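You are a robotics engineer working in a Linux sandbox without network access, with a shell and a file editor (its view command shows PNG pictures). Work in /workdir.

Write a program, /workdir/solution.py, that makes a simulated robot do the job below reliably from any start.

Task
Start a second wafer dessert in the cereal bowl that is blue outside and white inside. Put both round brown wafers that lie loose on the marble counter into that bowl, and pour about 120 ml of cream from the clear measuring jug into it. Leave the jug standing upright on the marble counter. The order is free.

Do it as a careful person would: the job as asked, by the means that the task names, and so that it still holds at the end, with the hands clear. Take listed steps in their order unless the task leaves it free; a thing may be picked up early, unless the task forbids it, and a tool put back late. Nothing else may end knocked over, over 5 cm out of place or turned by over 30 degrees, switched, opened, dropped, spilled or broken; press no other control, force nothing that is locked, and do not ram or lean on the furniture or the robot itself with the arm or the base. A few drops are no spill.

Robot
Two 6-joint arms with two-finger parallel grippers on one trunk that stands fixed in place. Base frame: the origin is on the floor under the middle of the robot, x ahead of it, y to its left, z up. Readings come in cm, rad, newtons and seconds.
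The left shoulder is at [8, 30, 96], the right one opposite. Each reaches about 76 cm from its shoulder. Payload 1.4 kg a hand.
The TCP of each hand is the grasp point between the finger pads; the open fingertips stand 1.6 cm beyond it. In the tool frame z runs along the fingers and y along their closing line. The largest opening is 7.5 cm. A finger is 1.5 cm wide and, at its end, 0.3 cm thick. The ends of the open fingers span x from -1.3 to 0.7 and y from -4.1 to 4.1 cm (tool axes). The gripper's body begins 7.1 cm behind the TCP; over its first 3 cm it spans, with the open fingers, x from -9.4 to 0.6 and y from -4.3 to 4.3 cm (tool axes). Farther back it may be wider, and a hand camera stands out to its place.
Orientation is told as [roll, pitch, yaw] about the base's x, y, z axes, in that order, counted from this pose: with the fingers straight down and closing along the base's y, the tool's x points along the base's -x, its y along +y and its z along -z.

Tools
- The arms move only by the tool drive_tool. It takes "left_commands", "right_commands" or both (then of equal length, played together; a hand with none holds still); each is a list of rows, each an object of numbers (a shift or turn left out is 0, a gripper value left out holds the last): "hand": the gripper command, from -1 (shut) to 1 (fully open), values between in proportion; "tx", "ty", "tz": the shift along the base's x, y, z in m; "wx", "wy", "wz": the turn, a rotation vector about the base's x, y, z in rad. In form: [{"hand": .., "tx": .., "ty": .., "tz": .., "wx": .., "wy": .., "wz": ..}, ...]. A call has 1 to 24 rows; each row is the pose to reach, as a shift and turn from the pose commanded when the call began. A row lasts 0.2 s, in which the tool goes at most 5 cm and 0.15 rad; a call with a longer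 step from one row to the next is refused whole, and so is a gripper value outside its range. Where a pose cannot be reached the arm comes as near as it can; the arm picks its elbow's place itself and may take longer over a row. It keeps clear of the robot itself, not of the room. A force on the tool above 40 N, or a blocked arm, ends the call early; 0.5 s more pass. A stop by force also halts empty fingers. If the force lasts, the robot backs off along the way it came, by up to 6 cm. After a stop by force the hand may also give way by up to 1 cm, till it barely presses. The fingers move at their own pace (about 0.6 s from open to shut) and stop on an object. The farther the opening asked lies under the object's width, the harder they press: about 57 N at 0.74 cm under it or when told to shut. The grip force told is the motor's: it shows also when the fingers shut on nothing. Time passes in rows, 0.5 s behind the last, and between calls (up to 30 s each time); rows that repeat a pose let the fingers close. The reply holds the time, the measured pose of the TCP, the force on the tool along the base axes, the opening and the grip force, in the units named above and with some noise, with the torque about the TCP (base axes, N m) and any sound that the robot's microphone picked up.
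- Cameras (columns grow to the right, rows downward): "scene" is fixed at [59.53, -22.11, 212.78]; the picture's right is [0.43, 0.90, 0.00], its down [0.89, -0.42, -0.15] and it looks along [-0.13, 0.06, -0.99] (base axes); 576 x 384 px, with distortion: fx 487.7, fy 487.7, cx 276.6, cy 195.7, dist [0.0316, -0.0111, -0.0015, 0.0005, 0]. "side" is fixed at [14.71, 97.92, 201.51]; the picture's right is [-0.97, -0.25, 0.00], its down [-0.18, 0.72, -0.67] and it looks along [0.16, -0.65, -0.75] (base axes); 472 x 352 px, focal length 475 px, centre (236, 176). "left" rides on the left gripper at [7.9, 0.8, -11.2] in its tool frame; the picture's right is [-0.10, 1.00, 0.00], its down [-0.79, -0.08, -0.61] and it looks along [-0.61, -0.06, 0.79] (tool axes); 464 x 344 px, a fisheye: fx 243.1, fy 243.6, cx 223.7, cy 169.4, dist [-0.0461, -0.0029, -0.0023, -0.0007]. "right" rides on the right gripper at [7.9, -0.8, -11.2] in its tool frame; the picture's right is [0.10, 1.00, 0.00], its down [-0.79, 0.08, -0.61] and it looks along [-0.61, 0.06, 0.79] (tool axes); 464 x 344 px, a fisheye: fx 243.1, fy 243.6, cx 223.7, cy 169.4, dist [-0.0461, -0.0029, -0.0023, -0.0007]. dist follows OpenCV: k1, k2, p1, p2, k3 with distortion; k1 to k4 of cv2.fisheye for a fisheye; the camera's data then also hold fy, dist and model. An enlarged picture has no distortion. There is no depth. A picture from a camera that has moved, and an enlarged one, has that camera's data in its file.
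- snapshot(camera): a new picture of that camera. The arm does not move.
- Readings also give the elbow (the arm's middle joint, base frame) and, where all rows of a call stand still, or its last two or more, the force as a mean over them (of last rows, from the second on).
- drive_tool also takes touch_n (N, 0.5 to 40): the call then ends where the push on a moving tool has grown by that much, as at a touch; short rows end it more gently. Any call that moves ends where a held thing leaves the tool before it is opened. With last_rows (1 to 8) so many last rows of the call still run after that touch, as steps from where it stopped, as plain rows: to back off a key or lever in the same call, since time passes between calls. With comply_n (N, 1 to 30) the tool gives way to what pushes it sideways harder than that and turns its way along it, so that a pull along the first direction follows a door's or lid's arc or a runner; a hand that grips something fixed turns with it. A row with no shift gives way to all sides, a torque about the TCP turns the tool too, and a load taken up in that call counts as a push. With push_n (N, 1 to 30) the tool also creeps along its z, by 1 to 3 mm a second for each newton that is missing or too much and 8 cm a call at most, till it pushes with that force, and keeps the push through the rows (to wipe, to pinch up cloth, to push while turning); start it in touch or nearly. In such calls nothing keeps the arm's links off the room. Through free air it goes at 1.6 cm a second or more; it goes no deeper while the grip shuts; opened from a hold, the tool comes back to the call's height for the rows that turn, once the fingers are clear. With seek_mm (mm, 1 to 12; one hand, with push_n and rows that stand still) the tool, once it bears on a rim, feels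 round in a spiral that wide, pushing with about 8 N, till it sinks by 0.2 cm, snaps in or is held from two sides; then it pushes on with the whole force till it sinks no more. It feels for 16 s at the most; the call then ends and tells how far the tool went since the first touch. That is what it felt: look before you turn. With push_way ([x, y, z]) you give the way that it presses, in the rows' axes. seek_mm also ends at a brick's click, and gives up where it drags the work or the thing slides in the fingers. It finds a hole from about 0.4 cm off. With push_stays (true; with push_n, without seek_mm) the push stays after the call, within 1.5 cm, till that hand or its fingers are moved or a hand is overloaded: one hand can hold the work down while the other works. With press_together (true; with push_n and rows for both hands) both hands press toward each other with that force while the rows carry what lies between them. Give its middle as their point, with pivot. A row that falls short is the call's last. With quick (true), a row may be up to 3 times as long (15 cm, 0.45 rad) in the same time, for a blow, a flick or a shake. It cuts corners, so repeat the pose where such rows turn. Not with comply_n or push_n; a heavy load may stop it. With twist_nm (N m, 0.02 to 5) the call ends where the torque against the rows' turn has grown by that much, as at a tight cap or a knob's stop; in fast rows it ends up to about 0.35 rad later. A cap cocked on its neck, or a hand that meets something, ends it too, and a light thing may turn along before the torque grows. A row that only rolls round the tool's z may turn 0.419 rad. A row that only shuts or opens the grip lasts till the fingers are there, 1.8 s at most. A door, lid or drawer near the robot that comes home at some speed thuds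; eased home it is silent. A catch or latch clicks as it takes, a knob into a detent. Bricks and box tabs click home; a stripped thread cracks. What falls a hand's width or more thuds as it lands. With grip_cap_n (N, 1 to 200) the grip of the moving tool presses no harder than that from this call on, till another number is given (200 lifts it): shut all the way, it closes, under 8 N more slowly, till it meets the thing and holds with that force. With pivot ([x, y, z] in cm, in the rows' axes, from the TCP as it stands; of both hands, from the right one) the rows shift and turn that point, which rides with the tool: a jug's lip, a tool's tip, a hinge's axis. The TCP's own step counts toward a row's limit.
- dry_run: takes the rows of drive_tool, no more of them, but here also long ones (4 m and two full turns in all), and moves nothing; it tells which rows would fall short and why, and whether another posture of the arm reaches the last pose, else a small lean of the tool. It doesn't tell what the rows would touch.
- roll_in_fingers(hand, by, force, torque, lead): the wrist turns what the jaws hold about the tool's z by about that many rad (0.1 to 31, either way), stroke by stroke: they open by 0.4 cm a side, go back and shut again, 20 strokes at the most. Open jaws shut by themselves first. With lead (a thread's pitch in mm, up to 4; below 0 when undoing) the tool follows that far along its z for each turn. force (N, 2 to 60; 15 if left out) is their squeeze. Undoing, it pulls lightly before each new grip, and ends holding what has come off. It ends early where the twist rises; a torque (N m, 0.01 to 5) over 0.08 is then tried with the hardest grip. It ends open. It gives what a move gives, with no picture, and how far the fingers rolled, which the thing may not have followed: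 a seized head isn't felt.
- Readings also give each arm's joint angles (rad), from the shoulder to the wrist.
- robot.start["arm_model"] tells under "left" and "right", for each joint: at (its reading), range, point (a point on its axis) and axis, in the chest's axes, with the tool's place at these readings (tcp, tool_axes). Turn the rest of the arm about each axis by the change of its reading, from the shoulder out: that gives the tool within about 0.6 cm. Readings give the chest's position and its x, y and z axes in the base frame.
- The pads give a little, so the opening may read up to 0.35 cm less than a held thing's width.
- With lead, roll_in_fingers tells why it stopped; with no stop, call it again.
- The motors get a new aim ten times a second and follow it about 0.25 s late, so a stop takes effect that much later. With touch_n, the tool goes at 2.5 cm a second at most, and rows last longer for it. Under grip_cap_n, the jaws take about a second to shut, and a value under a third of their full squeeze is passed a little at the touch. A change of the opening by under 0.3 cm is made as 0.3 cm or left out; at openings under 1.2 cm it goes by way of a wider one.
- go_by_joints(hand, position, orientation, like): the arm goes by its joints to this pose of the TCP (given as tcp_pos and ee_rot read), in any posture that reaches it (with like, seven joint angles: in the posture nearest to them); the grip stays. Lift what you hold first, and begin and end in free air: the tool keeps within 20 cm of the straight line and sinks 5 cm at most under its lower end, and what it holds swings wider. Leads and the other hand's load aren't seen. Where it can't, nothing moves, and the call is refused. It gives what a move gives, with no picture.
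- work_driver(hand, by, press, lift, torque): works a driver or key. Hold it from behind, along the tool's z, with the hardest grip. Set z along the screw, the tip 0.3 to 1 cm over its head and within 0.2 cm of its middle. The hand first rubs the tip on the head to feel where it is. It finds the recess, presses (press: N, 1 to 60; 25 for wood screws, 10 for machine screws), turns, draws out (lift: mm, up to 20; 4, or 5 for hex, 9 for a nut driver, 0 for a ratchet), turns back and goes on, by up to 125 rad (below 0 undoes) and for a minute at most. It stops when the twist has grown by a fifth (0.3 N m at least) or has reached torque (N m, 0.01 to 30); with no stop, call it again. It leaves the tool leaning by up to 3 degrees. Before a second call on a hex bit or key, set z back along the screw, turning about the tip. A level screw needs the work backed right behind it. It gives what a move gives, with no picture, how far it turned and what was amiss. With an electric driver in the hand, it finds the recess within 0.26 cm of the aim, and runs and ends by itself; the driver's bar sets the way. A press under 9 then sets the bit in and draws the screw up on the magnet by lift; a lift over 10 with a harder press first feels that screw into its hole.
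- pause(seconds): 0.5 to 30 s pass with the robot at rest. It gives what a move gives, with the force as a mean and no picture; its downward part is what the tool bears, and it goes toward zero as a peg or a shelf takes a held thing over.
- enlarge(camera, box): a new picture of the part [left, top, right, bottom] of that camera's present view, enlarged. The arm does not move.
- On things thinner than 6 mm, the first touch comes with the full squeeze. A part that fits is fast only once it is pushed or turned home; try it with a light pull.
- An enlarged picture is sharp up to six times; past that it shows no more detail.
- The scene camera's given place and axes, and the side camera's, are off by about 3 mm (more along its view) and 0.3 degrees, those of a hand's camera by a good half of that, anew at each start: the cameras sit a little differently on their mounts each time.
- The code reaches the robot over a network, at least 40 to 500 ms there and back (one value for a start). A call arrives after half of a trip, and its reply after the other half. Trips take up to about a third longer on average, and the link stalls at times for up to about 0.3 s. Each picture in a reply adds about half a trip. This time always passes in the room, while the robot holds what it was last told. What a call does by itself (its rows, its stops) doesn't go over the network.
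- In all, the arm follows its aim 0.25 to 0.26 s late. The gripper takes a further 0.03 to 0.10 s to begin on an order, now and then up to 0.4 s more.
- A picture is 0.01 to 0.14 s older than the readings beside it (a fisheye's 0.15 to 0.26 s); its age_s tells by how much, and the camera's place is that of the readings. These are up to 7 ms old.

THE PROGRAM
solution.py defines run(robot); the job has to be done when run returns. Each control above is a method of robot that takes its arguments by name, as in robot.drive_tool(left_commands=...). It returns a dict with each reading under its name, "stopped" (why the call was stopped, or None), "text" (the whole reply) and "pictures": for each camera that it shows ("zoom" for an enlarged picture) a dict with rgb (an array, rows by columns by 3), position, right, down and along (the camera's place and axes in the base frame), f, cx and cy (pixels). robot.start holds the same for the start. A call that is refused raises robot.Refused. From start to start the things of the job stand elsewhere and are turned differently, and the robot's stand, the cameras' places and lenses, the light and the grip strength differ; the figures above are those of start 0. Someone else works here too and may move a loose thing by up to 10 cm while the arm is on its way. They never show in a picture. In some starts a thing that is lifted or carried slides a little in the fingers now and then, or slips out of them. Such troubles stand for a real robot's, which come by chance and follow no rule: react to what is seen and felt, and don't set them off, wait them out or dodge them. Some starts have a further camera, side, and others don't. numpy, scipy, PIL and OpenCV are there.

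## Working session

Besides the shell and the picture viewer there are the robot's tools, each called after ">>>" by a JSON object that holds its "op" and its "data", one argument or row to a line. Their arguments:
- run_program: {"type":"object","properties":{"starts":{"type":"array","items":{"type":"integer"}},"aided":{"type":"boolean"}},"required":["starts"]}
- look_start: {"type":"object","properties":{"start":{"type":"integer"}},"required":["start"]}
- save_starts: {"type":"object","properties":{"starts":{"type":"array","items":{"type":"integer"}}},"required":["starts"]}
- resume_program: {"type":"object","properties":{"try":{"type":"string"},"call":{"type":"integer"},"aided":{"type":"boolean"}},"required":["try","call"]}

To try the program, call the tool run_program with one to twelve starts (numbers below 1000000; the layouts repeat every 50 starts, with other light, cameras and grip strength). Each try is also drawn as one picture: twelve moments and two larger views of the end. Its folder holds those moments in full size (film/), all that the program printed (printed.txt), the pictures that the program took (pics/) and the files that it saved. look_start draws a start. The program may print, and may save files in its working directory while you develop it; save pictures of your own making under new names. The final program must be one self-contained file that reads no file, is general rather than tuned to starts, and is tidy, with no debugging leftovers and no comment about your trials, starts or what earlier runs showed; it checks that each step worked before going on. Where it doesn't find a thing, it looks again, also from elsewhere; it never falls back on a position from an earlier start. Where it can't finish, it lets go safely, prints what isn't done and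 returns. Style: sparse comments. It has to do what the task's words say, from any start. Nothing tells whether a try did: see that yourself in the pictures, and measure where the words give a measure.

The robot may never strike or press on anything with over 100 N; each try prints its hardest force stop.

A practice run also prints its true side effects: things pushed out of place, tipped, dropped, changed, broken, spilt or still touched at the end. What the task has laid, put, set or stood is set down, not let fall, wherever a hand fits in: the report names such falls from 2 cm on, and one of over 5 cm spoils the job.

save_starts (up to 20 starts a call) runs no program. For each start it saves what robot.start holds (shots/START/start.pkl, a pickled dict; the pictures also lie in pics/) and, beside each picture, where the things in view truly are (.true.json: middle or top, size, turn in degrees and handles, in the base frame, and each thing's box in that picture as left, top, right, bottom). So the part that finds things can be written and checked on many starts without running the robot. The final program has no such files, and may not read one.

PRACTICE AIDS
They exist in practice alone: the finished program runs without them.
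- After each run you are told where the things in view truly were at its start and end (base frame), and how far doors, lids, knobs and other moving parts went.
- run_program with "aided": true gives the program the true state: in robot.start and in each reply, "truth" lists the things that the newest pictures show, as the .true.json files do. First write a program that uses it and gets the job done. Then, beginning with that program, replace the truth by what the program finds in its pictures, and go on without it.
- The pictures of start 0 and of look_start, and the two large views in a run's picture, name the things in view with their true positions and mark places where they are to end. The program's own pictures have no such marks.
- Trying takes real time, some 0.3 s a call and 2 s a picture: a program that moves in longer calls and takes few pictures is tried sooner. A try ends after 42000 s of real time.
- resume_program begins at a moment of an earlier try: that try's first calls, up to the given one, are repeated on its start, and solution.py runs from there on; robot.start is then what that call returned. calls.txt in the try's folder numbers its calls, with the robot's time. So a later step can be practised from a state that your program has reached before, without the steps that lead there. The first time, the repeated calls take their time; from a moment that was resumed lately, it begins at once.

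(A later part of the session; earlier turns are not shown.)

```bash
cd /workdir; wc -l src/*.py; cat src/a_geom.py src/b_things.py
```

```text
  258 src/a_geom.py
  296 src/b_things.py
  271 src/c_arm.py
  110 src/d_scene.py
  214 src/e_wafer.py
  138 src/f_jug.py
  309 src/g_pour.py
   70 src/h_job.py
 1666 total
"""Puts the two loose wafers into the cereal bowl and pours 120 ml of cream over them."""
import re

import cv2
import numpy as np
from scipy import ndimage
from scipy.spatial import cKDTree
from scipy.spatial.transform import Rotation

# Lengths are in cm, volumes in ml, angles in rad.
COUNTER = 90.0
UP = np.array([0.0, 0.0, 1.0])
rad = np.radians
norm = np.linalg.norm


class Trouble(Exception):
    pass


class Sagged(Trouble):
    """A loaded arm trailed its command too far, was stopped, and has sunk."""


def turn(v):
    return cv2.Rodrigues(np.asarray(v, float))[0]


def turn_of(R):
    return Rotation.from_matrix(R).as_rotvec()


def about_z(a):
    return turn([0, 0, a])


def heading(a):
    return np.array([np.cos(a), np.sin(a), 0.0])


def bearing(v):
    return np.arctan2(v[1], v[0])


def wrap(a):
    return (a + np.pi) % (2 * np.pi) - np.pi


def unit(v):
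    return v / (norm(v, axis=-1, keepdims=True) + 1e-12)


def gap(a, b):
    return norm(np.asarray(a)[..., :2] - np.asarray(b)[..., :2], axis=-1)


def ring(r, z, a):
    return np.stack(np.broadcast_arrays(r * np.cos(a), r * np.sin(a), z), -1)


class Pose:
    def __init__(self, p=(0, 0, 0), R=np.eye(3)):
        self.p, self.R = np.array(p, float), np.array(R, float)

    def __call__(self, points):
        return np.asarray(points, float) @ self.R.T + self.p

    def __mul__(self, other):
        return Pose(self(other.p), self.R @ other.R)

    def inverse(self):
        return Pose(-self.R.T @ self.p, self.R.T)

    def moved(self, shift=(0, 0, 0), rotation=(0, 0, 0)):
        return Pose(self.p + shift, turn(rotation) @ self.R)

    def plus(self, way):
        return self.moved(way[:3], way[3:])

    def way_to(self, other):
        """The shift and the turn that lead to other."""
        return np.r_[other.p - self.p, turn_of(other.R @ self.R.T)]

    def off(self, other):
        return norm(self.way_to(other).reshape(2, 3), axis=1)

    def toward(self, other, share):
        return self.plus(self.way_to(other) * share)

    @property
    def yaw(self):
        return bearing(self.R[:, 0])

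    @property
    def lean(self):
        return np.arccos(np.clip(self.R[2, 2], -1, 1))


class View:
    """A picture with its camera."""

    def __init__(self, picture):
        self.rgb = np.asarray(picture["rgb"], np.float32)
        self.size = np.array(self.rgb.shape[1::-1])
        self.eye = np.array(picture["position"], float)
        self.axes = np.array([picture["right"], picture["down"], picture["along"]], float)
        self.f = np.array([picture["f"], picture.get("fy", picture["f"])], float)
        self.centre = np.array([picture["cx"], picture["cy"]], float)
        self.dist = picture.get("dist")
        self.fisheye = picture.get("model") == "fisheye"
        self.layers = {}

    def _bend(self, xy):
        if self.dist is None:
            return xy
        k, r2 = self.dist, (xy ** 2).sum(-1, keepdims=True)
        if self.fisheye:
            r = np.sqrt(r2) + 1e-9
            t = np.arctan(r)
            return xy * t * (1 + k[0] * t ** 2 + k[1] * t ** 4 + k[2] * t ** 6 + k[3] * t ** 8) / r
        r2 = np.minimum(r2, 2.0)
        cross = 2 * xy[..., :1] * xy[..., 1:] * np.array([k[2], k[3]])
        return xy * (1 + k[0] * r2 + k[1] * r2 ** 2 + k[4] * r2 ** 3) + cross + (r2 + 2 * xy ** 2) * np.array([k[3], k[2]])

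    def project(self, points):
        d = (np.asarray(points, float) - self.eye) @ self.axes.T
        return self._bend(d[..., :2] / np.maximum(d[..., 2:], 1e-3)) * self.f + self.centre

    def rays(self, pixels):
        bent = (np.asarray(pixels, float) - self.centre) / self.f
        xy = bent.copy()
        for _ in range(0 if self.dist is None else 25):
            xy += (bent - self._bend(xy)) * (1 + (xy ** 2).sum(-1, keepdims=True) * self.fisheye) ** 0.7
        return unit(np.concatenate([xy, np.ones_like(xy[..., :1])], -1) @ self.axes)

    def shows(self, pixels, margin=2):
        return ((pixels >= margin) & (pixels < self.size - 1 - margin)).all(-1)

    def scale(self, point):
        """Pixels per cm about point."""
        across = np.cross(unit(point - self.eye), self.axes[:2])
        return norm(self.project(point + 0.1 * unit(across)) - self.project(point), axis=1).mean() / 0.1

    def layer(self, name, blur=0.8):
        if (name, blur) not in self.layers:
            r, g, b = np.log(cv2.GaussianBlur(self.rgb, (0, 0), 0.6) + 20).transpose(2, 0, 1)
            image = {"blue": b - r, "red": r - g - np.maximum(g - b, 0), "light": (r + g + b) / 3,
                     "colour": np.dstack([r, g, b])}[name]
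            self.layers[name, blur] = cv2.GaussianBlur(image, (0, 0), blur)
        return self.layers[name, blur]


def sample(image, pixels):
    grid = pixels.reshape(-1, pixels.shape[-2], 2).astype(np.float32)
    values = cv2.remap(image, grid[..., 0], grid[..., 1], cv2.INTER_LINEAR, borderMode=cv2.BORDER_REPLICATE)
    return values.reshape(pixels.shape[:-1] + image.shape[2:])


class Edge:
    """Points of a thing's outline, with what the picture shows across it."""

    def __init__(self, points, along, outward, layer, kind, full, width=0.0):
        self.points, self.along, self.outward = points, along, outward
        self.layer, self.kind, self.full, self.width = layer, kind, full, width

    def in_view(self, view, pose):
        pixels = view.project(pose(self.points))
        t = unit(view.project(pose(self.points + 0.05 * self.along)) - pixels)
        normals = np.stack([t[:, 1], -t[:, 0]], -1)
        out = view.project(pose(self.points + 0.05 * self.outward)) - pixels
        return pixels, normals * np.sign((normals * out).sum(-1, keepdims=True) + 1e-12)

    def response(self, view, pixels, normals, step):
        """From 0 to about 1: how much each pixel looks like this edge."""
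        image = view.layer(self.layer, round(3 * step) / 5)
        inner, outer = sample(image, pixels - step * normals), sample(image, pixels + step * normals)
        if self.kind == "change":
            value = norm(outer - inner, axis=-1)
        elif self.kind in ("rise", "fall"):
            value = (outer - inner) * (1 if self.kind == "rise" else -1)
        else:
            inner, outer = sample(image, pixels - 2 * step * normals), sample(image, pixels + 2 * step * normals)
            middle = sample(image, pixels)
            ridge, valley = middle - np.maximum(inner, outer), np.minimum(inner, outer) - middle
            value = {"ridge": ridge, "valley": valley, "line": np.maximum(ridge, valley)}[self.kind]
        value = np.maximum(value, 0) * view.shows(pixels)
        return value / (value + self.full)


def likely_poses(view, outline, pose, span, swings):
    """Poses shifted across the line of sight, or swung about the eye, whose outlines lie well on the picture."""
    edges, score = outline(pose.inverse()(view.eye)), 0
    middle = pose(np.vstack([edge.points for edge in edges]).mean(0))
    scale = view.scale(middle)
    step = max(1.0, span * scale / 20)
    axis = np.arange(-span * scale, span * scale + 0.1, step)
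    shifts = np.stack(np.meshgrid(axis, axis), -1)
    for edge in edges:
        pixels, normals = edge.in_view(view, pose)
        response = edge.response(view, pixels + shifts[:, :, None], normals, max(step, edge.width * scale))
        score = score + response.sum(-1) / max(len(pixels), 1)
    top = score == ndimage.maximum_filter(score, 5)
    rays, sight = view.rays(view.project(middle) + shifts[top][np.argsort(-score[top])[:3]]), middle - view.eye
    return [Pose(view.eye + ray * norm(sight), turn(swing * np.cross(unit(sight), ray))) * pose.moved(-middle)
            for ray in rays for swing in swings]


def fit(view, outline, prior, spread, search):
    """Finds a thing's outline near prior. Gives the pose and each edge's share of matched points."""
    deeper = 0.45 * min(search, spread[2]) * unit(prior.p - view.eye)
    ways, swings = ((-1, 0, 1), (0, 1)) if norm(deeper) > 0.5 else ((0,), (0,))
    starts = [prior] + [pose for way in ways for pose in likely_poses(view, outline, prior.moved(way * deeper), search, swings)]
    return max((refine(view, outline, prior, spread, start) for start in starts), key=lambda found: sum(found[1]))


def refine(view, outline, prior, spread, pose, spans=(0.6, 0.45, 0.45, 0.3, 0.2, 0.15)):
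    spread = np.asarray(spread, float)
    scale = view.scale(pose(np.vstack([edge.points for edge in outline(pose.inverse()(view.eye))]).mean(0)))
    for span in spans:
        reach = max(3.0, span * scale)
        offsets = np.linspace(-reach, reach, 41)
        found = []
        for edge in outline(pose.inverse()(view.eye)):
            pixels, normals = edge.in_view(view, pose)
            step = max(1.0, reach / 10, edge.width * scale)
            score = edge.response(view, pixels[:, None] + offsets[:, None] * normals[:, None], normals[:, None], step)
            score = ndimage.gaussian_filter1d(score, 1.0, axis=1) * (1 - 0.3 * (offsets / reach) ** 2)
            at = offsets[score.argmax(1)]
            found.append((edge.points, pixels + at[:, None] * normals, normals, score.max(1)))
        points, targets, normals, strength = (np.concatenate(part) for part in zip(*found))

        def misses(p):
            return ((view.project(p(points)) - targets) * normals).sum(-1)

        noise = max(0.8, reach / 4)
        for _ in range(4):
            miss = misses(pose)
            slope = np.stack([(misses(pose.plus(d)) - miss) / 1e-3 for d in np.eye(6) * 1e-3], -1)
            weight = strength ** 2 / (1 + (miss / noise) ** 2) ** 2 / noise ** 2
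            pose = pose.plus(np.linalg.solve(slope.T * weight @ slope + np.diag(spread ** -2.0),
                                             -slope.T @ (weight * miss) - prior.way_to(pose) / spread ** 2))
    good = (np.abs(misses(pose)) < max(1.5, 0.1 * scale)) & (strength > 0.3)
    return pose, [part.mean() if len(part) else 0.0 for part in np.split(good, np.cumsum([len(f[0]) for f in found])[:-1])]


def circle(r, z, angles, *look):
    return Edge(ring(r, z, angles), ring(1, 0, angles + np.pi / 2), ring(1, 0, angles), *look)


def flanks(radii, heights, eye, *look):
    """The silhouette of a round body seen from eye."""
    slope = np.gradient(radii, heights)
    facing = (radii + slope * (eye[2] - heights)) / norm(eye[:2])
    seen = np.abs(facing) < 1
    a = bearing(eye) + np.r_[np.arccos(facing[seen]), -np.arccos(facing[seen])]
    r, z, s = (np.tile(v[seen], 2) for v in (radii, heights, slope))
    points, outward = ring(r, z, a), unit(ring(1, -s, a))
    return Edge(points, unit(np.cross(outward, points - eye)), outward, *look)


# Shapes, as heights and radii over each thing's foot. The jug's x axis points to its handle.
BOWL_RIM = 6.8
BOWL_OUTSIDE = ([0, 0.8, 1.5, 2.5, 3.5, 4.5, 5.5, 6.5, 6.8], [3.4, 3.6, 4.6, 5.7, 6.4, 6.9, 7.2, 7.4, 7.45])
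BOWL_INSIDE = ([0.75, 0.95, 1.5, 2.5, 3.13, 4.12, 5.5, 6.8], [3.0, 3.42, 4.15, 5.25, 5.75, 6.33, 6.85, 7.1])
JUG_RIM = 14.42
JUG_OUTSIDE = ([0, JUG_RIM], [5.02, 5.97])
JUG_INSIDE = ([0.35, JUG_RIM], [4.84, 5.77])
JUG_MARKS = np.array([2.0, 3.6, 5.13, 6.62, 8.04, 9.42, 10.74, 12.03])
JUG_LIP = np.array([-7.1, 0, JUG_RIM])
JUG_BAR = 9.45
WAFER = ([0.0, 0.15, 0.3, 0.45, 0.6, 0.7, 0.8], [1.42, 1.42, 1.33, 1.15, 0.88, 0.62, 0.0])
AROUND = np.linspace(-np.pi, np.pi, 72, endpoint=False)
PLACES = np.stack(np.meshgrid(np.arange(28, 82, 0.5), np.arange(-52, 48, 0.5), [COUNTER], indexing="ij"), -1)[:, :, 0]
STANDING = [2, 2, 1e-3, 1e-4, 1e-4, 1e-3]
FROM_HAND = [2, 2, 2, 0.07, 0.07, 1e-3]


def radius(shape, z):
    return np.interp(z, *shape)


def content(shape, level):
    z = np.linspace(shape[0][0], max(level, shape[0][0]), 60)
    return np.pi * np.mean(radius(shape, z) ** 2) * (z[-1] - z[0])


def shell(shape):
    return np.vstack([ring(radius(shape, z), z, AROUND[::2]) for z in np.linspace(0, shape[0][-1], 14)])


def jug_rim(a):
    return ring(5.88 + 1.21 * np.exp(-(wrap(a - np.pi) / 0.31) ** 2), JUG_RIM, a)


BOWL_BODY = np.vstack([shell(BOWL_OUTSIDE), shell(BOWL_INSIDE)])
JUG_HANDLE = np.array([(x, y, z) for y in (-0.7, 0.7) for x, z in
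                       [(9.45, z) for z in np.arange(3.5, 13)] + [(x, 13.4) for x in np.arange(6, 10)]])
JUG_BODY = np.vstack([shell(JUG_OUTSIDE), jug_rim(AROUND), JUG_HANDLE])


def facing(eye, half):
    return bearing(eye) + np.linspace(-half, half, 30)


def bowl_from_above(eye):
    return [circle(7.33, BOWL_RIM, AROUND, "blue", "rise", 0.06)]


def bowl_from_aside(eye):
    z, near = np.arange(1, 6.6, 0.25), facing(eye, 1.3)
    return [circle(7.3, BOWL_RIM, near, "blue", "rise", 0.1),
            circle(7.3, BOWL_RIM, near + np.pi, "colour", "change", 0.1),
            flanks(radius(BOWL_OUTSIDE, z), z, eye, "blue", "fall", 0.1)]


def round_rim(eye):
    return [circle(5.88, JUG_RIM, AROUND, "light", "valley", 0.05, 0.1)]


def jug_from_above(eye):
    a = np.r_[AROUND, np.pi + np.linspace(-0.5, 0.5, 24)]
    along = unit(jug_rim(a + 0.01) - jug_rim(a))
    return [Edge(jug_rim(a), along, ring(1, 0, a), "light", "valley", 0.06, 0.1)]


def jug_top(eye):
    z, rim = np.linspace(5, 14, 16), jug_from_above(eye)[0]
    return [Edge(rim.points, rim.along, rim.outward, "light", "line", 0.06),
            flanks(radius(JUG_OUTSIDE, z), z, eye, "colour", "change", 0.1)]


def wafer_outline(eye):
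    z, near = np.linspace(0.05, 0.78, 25), facing(eye, 1.4)
    return [circle(1.42, 0.05, near, "blue", "rise", 0.15), flanks(radius(WAFER, z), z, eye, "blue", "rise", 0.15)]


def at_places(view, image, points):
    pixels = view.project(PLACES.reshape(-1, 1, 3) + points)
    return (sample(image.astype(np.float32), pixels) * view.shows(pixels)).mean(-1).reshape(PLACES.shape[:2])


def edge_at_places(view, edge):
    points = PLACES.reshape(-1, 1, 3) + edge.points
    pixels = view.project(points)
    normals = unit(view.project(points + 0.05 * edge.outward) - pixels)
    return edge.response(view, pixels, normals, 1.0).mean(-1).reshape(PLACES.shape[:2])


def peaks(score, least, most=3):
    score = ndimage.gaussian_filter(score, 0.5)
    top = (score == ndimage.maximum_filter(score, 7)) & (score > least)
    return PLACES[top][np.argsort(-score[top])[:most]]


def tints(view):
    """The picture's log colours against those of the marble."""
    colour = view.layer("colour", 0.3)
    pixels = view.project(PLACES[30:70:2, ::2].reshape(-1, 3))
    return (colour - np.median(sample(colour, pixels[view.shows(pixels)][None])[0], 0)).transpose(2, 0, 1)


def bowl_candidates(view):
    r, g, b = tints(view)
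    white = (np.abs(r - b) < 0.35) & (g > -0.5)
    inside = np.vstack([ring(k, BOWL_RIM, AROUND[::4]) for k in (2.5, 4.5, 6.3)])
    return peaks(edge_at_places(view, bowl_from_above(None)[0]) * at_places(view, white, inside) ** 2, 0.2)


def jug_candidates(view):
    return peaks(edge_at_places(view, round_rim(None)[0]), 0.15)


def wafer_candidates(view):
    r, g, b = tints(view)
    brown = np.minimum(r - g, g - b) > 0.14
    inside = np.vstack([ring(k, 0.4, AROUND[::9]) for k in (0.4, 0.9)])
    beside = np.vstack([ring(k, 0.4, AROUND[::4]) for k in (2.3, 3.0)])
    places = peaks(at_places(view, brown, inside) - 2 * at_places(view, r - b > 0.3, beside), 0.35, 8)

    def warmth(points, percentile):
        return np.percentile(sample(r - b, view.project(points)[None]), percentile)

    return [place for place in places if warmth(place + inside, 50) > warmth(place + beside, 80) + 0.33]


def on_jug(places, outward, *look):
    """An edge on the jug's wall, from azimuths in degrees, heights, and outward ways as (round, up)."""
    (a, z), (sideways, upward) = np.transpose(places), np.transpose(outward)
    tangent = ring(1, 0, rad(a) + np.pi / 2)
    return Edge(ring(radius(JUG_OUTSIDE, z), z, rad(a)), upward[:, None] * tangent + sideways[:, None] * UP,
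                sideways[:, None] * tangent + upward[:, None] * UP, *look)


def jug_scale():
    """The red marks, their numbers, and the ends of both."""
    marks, numbers, ends = [], [], []
    for i, z in enumerate(JUG_MARKS):
        marks += [((a, z), (0, 1)) for a in np.arange(-109, -94 if i % 2 else -101, 2.5)]
        if i % 2:
            numbers += [((a, z), (0, 1)) for a in np.linspace(-88.5, -79, 5)]
            ends += [((-67 if i == 7 else -77, z + dz), (1, 0)) for dz in np.linspace(-0.12, 0.12, 5)]
        else:
            ends += [((-100.7, z), (1, 0))] * 2
    return [on_jug(*zip(*marks), "red", "ridge", 0.04, 0.05), on_jug(*zip(*numbers), "red", "ridge", 0.04, 0.28),
            on_jug(*zip(*ends), "red", "fall", 0.04, 0.2)]


def jug_from_aside(eye):
    z, low = np.linspace(3, 13.5, 10), np.linspace(0.5, 2.2, 8)
    return jug_scale() + [circle(4.85, 0.35, facing(eye, 1.1), "light", "fall", 0.1),
                          flanks(radius(JUG_INSIDE, low), low, eye, "colour", "change", 0.1),
                          flanks(radius(JUG_OUTSIDE, z), z, eye, "colour", "change", 0.2)]


def jug_in_hand(eye):
    z = np.linspace(0.5, 9.5, 16)
    return jug_scale() + [circle(5.0, 0.03, facing(eye, 1.1), "colour", "change", 0.1),
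                          flanks(radius(JUG_OUTSIDE, z), z, eye, "colour", "change", 0.1)]


def cavity():
    z = np.arange(0.4, JUG_RIM, 0.1)
    r, a = np.sqrt((np.arange(400) + 0.5) / 400), np.arange(400) * 2.39996
    wall = radius(JUG_INSIDE, z)[:, None]
    return ring(wall * r, z[:, None], a + 7 * z[:, None]).reshape(-1, 3), np.repeat(np.pi * wall ** 2 * 0.1 / 400, 400)


JUG_CELLS, JUG_CELL_SIZES = cavity()


def cream_volume(up, height):
    """What the jug holds under the plane at height along up, in the jug's frame."""
    return JUG_CELL_SIZES @ np.clip((height - JUG_CELLS @ up) / 0.2 + 0.5, 0, 1)


def cream_height(up, volume):
    heights = JUG_CELLS @ up
    order = np.argsort(heights)
    return np.interp(volume, np.cumsum(JUG_CELL_SIZES[order]), heights[order])


def shore(up, height):
    """Points where that plane meets the jug's wall and floor, and how they move as it rises."""
    a = np.linspace(0, 2 * np.pi, 1440, endpoint=False)
    rising = ring(0.066, 1, a)
    points = ring(4.817, 0, a)
    points += rising * ((height - points @ up) / (rising @ up))[:, None]
    dry = points[:, 2] < JUG_INSIDE[0][0]
    points[dry] = ring(JUG_INSIDE[1][0], JUG_INSIDE[0][0], a[dry])
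    rising[dry] = up * [1, 1, 0]
    rising /= (rising @ up)[:, None]
    points += rising * (height - points @ up)[:, None]
    run = np.r_[0, np.cumsum(norm(np.diff(points, axis=0), axis=1))]
    even = np.searchsorted(run, np.linspace(0, run[-1], 150, endpoint=False))
    return points[even], rising[even]


def gauge(view, jug, up, volume, span, lean):
    """The cream's surface within span and lean of the given one: its normal, the volume, and how well it shows."""
    points, rising = shore(up, cream_height(up, volume))
    along = unit(np.roll(points, 1, 0) - np.roll(points, -1, 0))
    low = points[:, 2] < 8.5
    edge = Edge(points[low], along[low], rising[low], "colour", "change", 0.08)
    middle = edge.points.mean(0)
    rises = np.arange(-1, 1, 0.04 / (span + 9 * lean + 0.3)) * (span + 9 * lean + 0.3)
    pixels = view.project(jug(edge.points[:, None] + rises[:, None] * edge.outward[:, None]))
    response = edge.response(view, pixels, edge.in_view(view, jug)[1][:, None], max(1.2, 0.07 * view.scale(jug(middle))))
    response -= ndimage.uniform_filter1d(response, 25, axis=1)
    side, grid = unit(np.cross(up, [0, 1, 0])), np.arange(-lean, lean + 1e-6, 0.01)
    leans = (grid[:, None, None] * side + grid[:, None] * np.cross(up, side)).reshape(-1, 3)
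    lifts = np.arange(-span, span + 1e-6, 0.04)
    at = (lifts[:, None, None] - leans @ (edge.points - middle).T - rises[0]) / 0.04
    score = sample(response, np.stack(np.broadcast_arrays(at, np.arange(len(edge.points))), -1)).mean(-1)
    best = np.unravel_index(score.argmax(), score.shape)[0]
    weight = np.maximum(score - 0.8 * score.max(), 1e-9) * (np.abs(lifts - lifts[best]) < 0.25)[:, None]
    middle = middle + np.average(lifts, weights=weight.sum(1)) * up
    up = unit(up + np.average(leans, axis=0, weights=weight.sum(0)))
    return up, cream_volume(up, middle @ up), score.max()


def standing_volume(view, jug):
    """The cream in the upright jug, seen from well above its surface."""
    top = min(jug.inverse()(view.eye)[2] - 1.5, 8.0)
    return gauge(view, jug, UP, content(JUG_INSIDE, (top + 1) / 2), (top - 1) / 2, 0.02)[1:]


def bowl_level(view, bowl):
    """The height of the cream's outermost edge on the bowl's wall, how well it shows, and how ragged it is."""
    levels, a = np.arange(0.8, 4.6, 0.02), np.linspace(0, 2 * np.pi, 120, endpoint=False)[:, None]
    pixels, outer = (view.project(bowl(ring(radius(BOWL_INSIDE, levels) + more, levels, a))) for more in (0, 0.05))
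    response = Edge(None, None, None, "light", "fall", 0.05).response(view, pixels, unit(outer - pixels), 1.2)
    score = ndimage.gaussian_filter1d(response.mean(0), 2.0)
    score = (score - np.median(score)) * (score == ndimage.maximum_filter1d(score, 15)) * (levels < 4.4)
    i = np.flatnonzero(score >= 0.7 * score.max())[-1]
    near = ndimage.gaussian_filter(response / (10 - 9 * response), (0.7, 1.0)) * (np.abs(levels - levels[i]) < 0.37)
    top = near.max(1, keepdims=True)
    weight = np.maximum(near - 0.6 * top, 1e-9) * (np.abs(levels - levels[near.argmax(1), None]) < 0.15)
    edge = weight @ levels / weight.sum(1)
    bends = np.abs(edge - (np.roll(edge, 4) + np.roll(edge, -4)) / 2)
    return levels[i], score[i], np.median(bends[top[:, 0] >= 0.4 * np.percentile(top, 70)])


def calm_cream(level):
    """Cream at rest climbs the wall a little."""
    return content(BOWL_INSIDE, level - np.interp(level, [2.5, 2.95], [0.19, 0.26]))


def stirred_cream(level):
    return content(BOWL_INSIDE, level + 0.1) * (level > 1.05)


def brown_in_bowl(view, bowl):
    """The places in the bowl, 0.2 cm apart, that wafers cover."""
    cells = np.stack(np.meshgrid(*[np.arange(-6.4, 6.5, 0.2)] * 2, [1.5]), -1).reshape(-1, 3)
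    cells = cells[gap(cells, [0, 0]) < 6.4]
    blue = sample(view.layer("blue"), view.project(bowl(cells))[None])[0]
    return cells[blue < np.median(blue) - 0.2]


def from_hand(view):
    return view.eye[2] < COUNTER + 50


def fit_bowl(view, place):
    if from_hand(view):
        bowl, shares = fit(view, bowl_from_aside, Pose(place), FROM_HAND, 3.0)
        return Pose([*bowl.p[:2], COUNTER]), np.mean(shares)
    bowl, (rim,) = fit(view, bowl_from_above, Pose(place), STANDING, 2.0)
    across = sample(view.layer("blue", 0.3), view.project(bowl(ring(np.arange(6.8, 8.2, 0.05), BOWL_RIM, AROUND[:, None]))))
    blue = np.mean(across.max(1) - np.maximum(across[:, 0], np.minimum(across[:, -1], 0.3)) > 0.08)
    return Pose(bowl.p), min(rim, 2 * blue)


def fit_jug(view, place):
    """The jug by its rim, and its heading by the spout."""
    if from_hand(view):
        first, outline, spread = jug_top, jug_top, FROM_HAND
    else:
        first, outline, spread = round_rim, jug_from_above, STANDING
    jug = fit(view, first, Pose(place), spread, 2.5)[0]
    rim, turned = outline(jug.inverse()(view.eye))[0], [jug * Pose(R=about_z(a)) for a in AROUND]
    jug = max(turned, key=lambda pose: rim.response(view, *(part[None] for part in rim.in_view(view, pose)), 2.0).sum())
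    jug, shares = refine(view, outline, jug, spread[:5] + [0.06], jug, (0.4, 0.3, 0.2, 0.15))
    return Pose([*jug.p[:2], COUNTER], about_z(jug.yaw)), shares[0]


def tipped(azimuth, tilt):
    return about_z(azimuth + np.pi) @ turn([0, -tilt, 0])


def brimming_tilt(volume):
    """The tilt at which the jug holds just that much."""
    tilts = rad(np.arange(88, 10, -4))
    return np.interp(volume, [cream_volume(up, JUG_LIP @ up) for up in (tipped(0, a)[2] for a in tilts)], tilts)
```

```bash
cd /workdir; cat src/c_arm.py
```

```text
DOWN = np.diag([-1.0, 1.0, -1.0])
HAND_CAMERA = (7.9, 0, -11.2)
ELBOW_STRAIGHT = 0.45
JOINT_MARGIN = 0.07
SHOULDER_PLAY = 0.038
LOADED = 2.5
ROW_KEYS = ("tx", "ty", "tz", "wx", "wy", "wz")


def aim(azimuth, pitch):
    """Fingers that lean by pitch from straight down toward azimuth, and close level."""
    return about_z(azimuth) @ turn([0, -pitch, 0]) @ DOWN


def backed(pose, distance):
    return pose.moved(-distance * pose.R[:, 2])


def line(a, b, step=2.0, swing=0.08):
    n = max(1, int(np.ceil((a.off(b) / (step, swing)).max())))
    return [a.toward(b, (i + 1) / n) for i in range(n)]


def hand_balls(opening):
    """The hand as balls (x, y, z, radius) in the tool's frame."""
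    finger = [(-0.4, 0.15, 1.0, 0.1), (-0.8, 0.4, -1.5, 0.7), (-0.8, 0.8, -4, 1.2), (-3.5, 0.8, -4.5, 1.3),
              (-0.9, 1.0, -6.3, 1.5), (-4.4, 1.0, -6.5, 1.5), (-8, 1.0, -6.8, 1.5)]
    balls = [(x, side * (opening / 2 + y), z, r) for x, y, z, r in finger for side in (-1, 1)]
    balls += [(x, y, -8.9, 2.0) for x in (-1.2, -4.4, -7.6) for y in (-2.5, 0, 2.5)]
    balls += [(-4.4, 0, -13, 3.5), (-9.5, 0, -12, 2.5), (-4.4, 0, -18, 4.5), (-4.4, 0, -24, 5.5),
              (1, 0, -13, 1.0), (4.5, 0, -12, 1.0), (*HAND_CAMERA, 1.8)]
    return np.array(balls)


def hand_at(poses, opening):
    balls = hand_balls(opening)
    return np.array([pose(balls[:, :3]) for pose in poses]), balls[:, 3]


def clearance(poses, opening, things):
    """For each pose, the room between the hand and the points of things or the counter."""
    points, radii = hand_at(poses, opening)
    room = points[..., 2] - COUNTER + 2.0 * (radii < 1.25) * (hand_balls(opening)[:, 2] > -5)
    if len(things):
        room = np.minimum(room, cKDTree(things).query(points, distance_upper_bound=12)[0])
    return (room - radii).min(1)


class Chain:
    """An arm's kinematics, for many poses at once."""

    def __init__(self, model, chest):
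        self.live = norm(model["axis"], axis=1) > 0.5
        self.rest, self.limits, points, axes = (np.array(model[k], float)[self.live] for k in ("at", "range", "point", "axis"))
        self.points, self.axes = points + chest, unit(axes)
        self.limits[2, 0] = ELBOW_STRAIGHT
        self.limits += [JOINT_MARGIN, -JOINT_MARGIN]
        self.tool = Pose(np.array(model["tcp"]) + chest, Rotation.from_matrix(np.transpose(model["tool_axes"])).as_matrix())

    def forward(self, joints):
        R, t = np.tile(np.eye(3), (len(joints), 1, 1)), np.zeros((len(joints), 3))
        places, axes = [], []
        for axis, point, angle in zip(self.axes, self.points, (joints - self.rest).T):
            places.append(R @ point + t)
            axes.append(R @ axis)
            R = R @ Rotation.from_rotvec(angle[:, None] * axis).as_matrix()
            t = places[-1] - R @ point
        return R @ self.tool.p + t, R @ self.tool.R, np.stack(places, 1), np.stack(axes, 1)

    def poses(self, joints):
        return [Pose(p, R) for p, R in zip(*self.forward(joints)[:2])]

    def solve(self, poses):
        """The joints for each pose, and their slack to the limits (below 0 where it is out of reach)."""
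        goal_p, goal_R = np.array([pose.p for pose in poses]), np.array([pose.R for pose in poses])
        joints = np.tile(self.rest, (len(poses), 1))
        for _ in range(22):
            p, R, places, axes = self.forward(joints)
            miss = np.c_[(goal_p - p) / 20, turn_of(goal_R @ R.transpose(0, 2, 1))]
            slope = np.concatenate([np.cross(axes, p[:, None] - places) / 20, axes], -1)
            pull = (slope @ miss[..., None])[..., 0]
            slope *= ~((joints <= self.limits[:, 0]) & (pull < 0) | (joints >= self.limits[:, 1]) & (pull > 0))[..., None]
            damping = (1e-3 + 0.5 * norm(miss, axis=1))[:, None, None] * np.eye(6)
            step = np.linalg.solve(slope @ slope.transpose(0, 2, 1) + damping, slope @ miss[..., None])[..., 0]
            step *= np.minimum(1, 0.4 / (np.abs(step).max(1, keepdims=True) + 1e-9))
            joints = np.clip(joints + step, *self.limits.T)
        slack = np.minimum(joints - self.limits[:, 0], self.limits[:, 1] - joints).min(1)
        return joints, slack - 5 * norm(miss, axis=1)

    def sweep(self, a, b):
        """Poses along an even motion of the joints, short enough for rows."""
        trial = self.poses(np.linspace(a, b, 11))
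        longest = np.max([x.off(y) for x, y in zip(trial, trial[1:])], 0)
        return self.poses(np.linspace(a, b, 2 + int(10 * (longest / (3.0, 0.11)).max())))[1:]


class Arm:
    def __init__(self, rig, side):
        self.rig, self.side, self.sign = rig, side, 1 if side == "left" else -1
        start = rig.robot.start
        self.chain = Chain(start["arm_model"][side], np.array(start["chest position"]))
        self.aimed, self.lost_lead, self.pinch_trim = self.pose, None, 0.0

    def read(self, name):
        return np.array(self.rig.state[f"{self.side}_{name}"], float)

    @property
    def pose(self):
        return Pose(self.read("tcp_pos"), Rotation.from_euler("xyz", self.read("ee_rot")).as_matrix() @ DOWN)

    @property
    def joints(self):
        return self.read("joint angles")[self.chain.live]

    @property
    def width(self):
        return float(self.read("width"))

    @property
    def lead(self):
        """How far the command lies ahead of the soft arm."""
        return self.pose.way_to(self.aimed) if self.lost_lead is None else self.lost_lead

    def command(self, poses, opening=None, **options):
        """Drives through these commanded poses. Tells whether the arm could reach them all."""
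        for i in range(0, len(poses), 24):
            lead, batch = self.lead, poses[i:i + 24]
            rows = [dict(zip(ROW_KEYS, (self.aimed.way_to(pose) / [100, 100, 100, 1, 1, 1]).tolist())) for pose in batch]
            for row in rows if opening is not None else []:
                row["hand"] = float(np.clip(opening / 3.75 - 1, -1, 1))
            reply = self.rig.call("drive_tool", **{self.side + "_commands": rows}, **options)
            self.lost_lead = None
            if reply["stopped"] and "blocked;" in reply["stopped"] and lead[2] > LOADED:
                self.aimed, self.lost_lead = batch[-1].plus(-lead), lead
                raise Sagged("the arm has sunk under its load")
            if reply["stopped"]:
                self.aimed = self.pose.plus(0.4 * lead)
                raise Trouble(f"the move {reply['stopped'].split(';')[0]}")
            short = re.search(r"\(row (\d+):.*? short by ([\d.]+) cm and ([\d.]+) rad", reply["text"])
            if short:
                row, *lack = map(float, short.groups())
                last, wanted = ([self.aimed] + batch)[int(row) - 1:int(row) + 1]
                self.aimed = wanted.toward(last, min(1, max(np.array(lack) / np.add(last.off(wanted), [0.01, 0.02]))))
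                return False
            self.aimed = batch[-1]
        return True

    def shifted(self, change):
        """The way that the tool goes with this change of the joints."""
        here, there = self.chain.poses(np.array([self.joints, self.joints + change]))
        return here.way_to(there)

    def follow(self, poses, start=None, **options):
        """Drives along poses that begin at start, with the command's present lead."""
        lead = start.way_to(self.aimed) if start else self.lead
        poses = [pose.plus(lead) for pose in poses]
        poses = line(self.aimed, poses[0], 3.5, 0.12) + poses[1:]
        if lead[2] > LOADED:
            # A loaded shoulder sticks: it needs a push to rise, which is taken off again at the end.
            shoulder = self.chain.solve([self.aimed] + poses)[0][:, 1]
            push = self.shifted([0, min(0, shoulder[-1] - shoulder.min() - SHOULDER_PLAY), 0, 0, 0, 0])
            shares = [0.5] + [1] * len(poses) + [1, 0.7, 0.35, 0]
            if push[2] > 0.3:
                poses = [pose.plus(push * share) for pose, share in zip([self.aimed] + poses + poses[-1:] * 4, shares)]
        return self.command(poses, **options)

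    def creep(self, way):
        """A small move of the loaded arm in which the shoulder doesn't rise."""
        change = np.diff(self.chain.solve([self.pose, self.pose.plus(way)])[0], axis=0)[0]
        way = way + self.shifted(min(change[1], 0) * np.array([0, -1, 1, 0, 0, 0]))
        self.command(line(self.aimed, self.aimed.plus(way), 0.3, 0.012))

    def glide(self, *goals, step=2.0, swing=0.08):
        return self.follow([pose for a, b in zip((self.pose,) + goals, goals) for pose in line(a, b, step, swing)])

    def settle(self, goal, near, tries=3, step=1.0):
        for _ in range(tries):
            if np.all(self.pose.off(goal) < (near, 0.03)):
                break
            self.glide(goal, step=step, swing=0.05)
        if self.pose.off(goal)[0] > near + 1.5:
            raise Trouble(f"the {self.side} hand doesn't get to its place")

    def swung(self, pose, rise):
        """What a turn of the shoulder alone makes of pose, as it rises by about that much."""
        shoulder, axis = (part[0, 1] for part in self.chain.forward(self.joints[None])[2:])
        return Pose(shoulder, turn(axis * rise / np.cross(axis, pose.p - shoulder)[2])) * pose.moved(-shoulder)

    def swing_to(self, height, near):
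        """Rises or sinks by the shoulder alone, which is steady even where the arm is nearly stretched."""
        for _ in range(3):
            rise = height - self.pose.p[2]
            if abs(rise) < near:
                break
            self.command([self.swung(self.aimed, part) for part in np.linspace(0, rise, 2 + int(abs(rise) / 0.7))[1:]])
        if abs(height - self.pose.p[2]) > near + 1.2:
            raise Trouble(f"the {self.side} hand doesn't get to its height")

    def grip(self, opening, **options):
        self.command([self.aimed] * 3, opening, **options)

    def route(self, goal, things, opening):
        here, routes = self.pose, []
        ends = clearance([here, goal], opening, things)
        detours = [[backed(end, rise / 2).moved(UP * rise * 0.7) for end, rise in ((here, up), (goal, down)) if rise]
                   for up, down in ((0, 0), (6, 0), (0, 6), (6, 6), (12, 12), (20, 20))]
        detours += [[stop.moved((max(here.p[2], goal.p[2]) + rise - stop.p[2]) * UP) for stop in (here.toward(goal, share), goal)]
                    for share in (0.1, 0.3, 0.55) for rise in (0.7, 2.0)]
        for stops in detours:
            joints = [self.joints, *self.chain.solve(stops + [goal])[0]]
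            poses = [pose for a, b in zip(joints, joints[1:]) for pose in self.chain.sweep(a, b)]
            from_ends = np.array([[norm(pose.p - end.p) for end in (here, goal)] for pose in poses])
            needed = np.minimum(3.0, (ends - 0.5 + 0.2 * from_ends).min(1))
            length = sum(norm(b.p - a.p) + abs(b.p[2] - a.p[2]) for a, b in zip([here] + poses, poses))
            routes.append((min(0, (clearance(poses, opening, things) - needed).min()), -length, poses))
        lack, _, poses = max(routes, key=lambda route: route[:2])
        if lack < -1.5:
            raise Trouble(f"the {self.side} hand has no free way")
        return poses

    def travel(self, goal, things, opening=None):
        """Goes by the joints to goal, over the things."""
        for _ in range(4):
            poses = self.route(goal, things, max(self.width, opening or 0))
            self.follow(poses, self.chain.poses(self.joints[None])[0], opening=opening)
            if np.all(self.pose.off(poses[-1]) < (3.5, 0.2)):
                return
        raise Trouble(f"the {self.side} hand doesn't get to its place")


class Rig:
    """The robot with its latest readings, its arms and its cameras."""

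    def __init__(self, robot):
        self.robot, self.state = robot, dict(robot.start)
        self.arms = {side: Arm(self, side) for side in ("left", "right")}
        self.seen = {name: View(picture) for name, picture in robot.start["pictures"].items()}
        self.mounts = {side: arm.pose.inverse() * Pose(self.seen[side].eye, self.seen[side].axes.T)
                       for side, arm in self.arms.items()}

    def call(self, name, **arguments):
        try:
            reply = getattr(self.robot, name)(**arguments)
        except self.robot.Refused as refusal:
            raise Trouble(f"{name} was refused: {refusal}")
        self.state.update(reply)
        return reply

    def look(self, camera):
        return View(self.call("snapshot", camera=camera)["pictures"][camera])

    def close_look(self, camera, points, margin):
        """An enlarged picture of these points and of what lies within margin of them."""
        lens = self.seen[camera]
        if camera in self.arms:
            place = self.arms[camera].pose * self.mounts[camera]
            lens.eye, lens.axes = place.p, place.R.T
        d = (np.atleast_2d(points) - lens.eye) @ lens.axes.T
        depth = np.maximum(d[:, 2:], 1.0)
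        window = np.clip([((d[:, :2] - margin) / depth).min(0), ((d[:, :2] + margin) / depth).max(0)], -2, 2)
        widest = np.abs(window).max(0)
        widest *= min(1, 1.95 / norm(widest))
        (x0, y0), (x1, y1) = np.clip(window, -widest, widest)
        corners = lens.project(lens.eye + np.array([[[x, y, 1] for x in (x0, x1)] for y in (y0, y1)]) @ lens.axes)
        low = np.maximum([corners[:, 0, 0].max(), corners[0, :, 1].max()], 0)
        high = np.minimum([corners[:, 1, 0].min(), corners[1, :, 1].min()], lens.size)
        if (high - low).min() < 16:
            return self.look(camera)
        return View(self.call("enlarge", camera=camera, box=[int(round(v)) for v in (*low, *high)])["pictures"]["zoom"])
```

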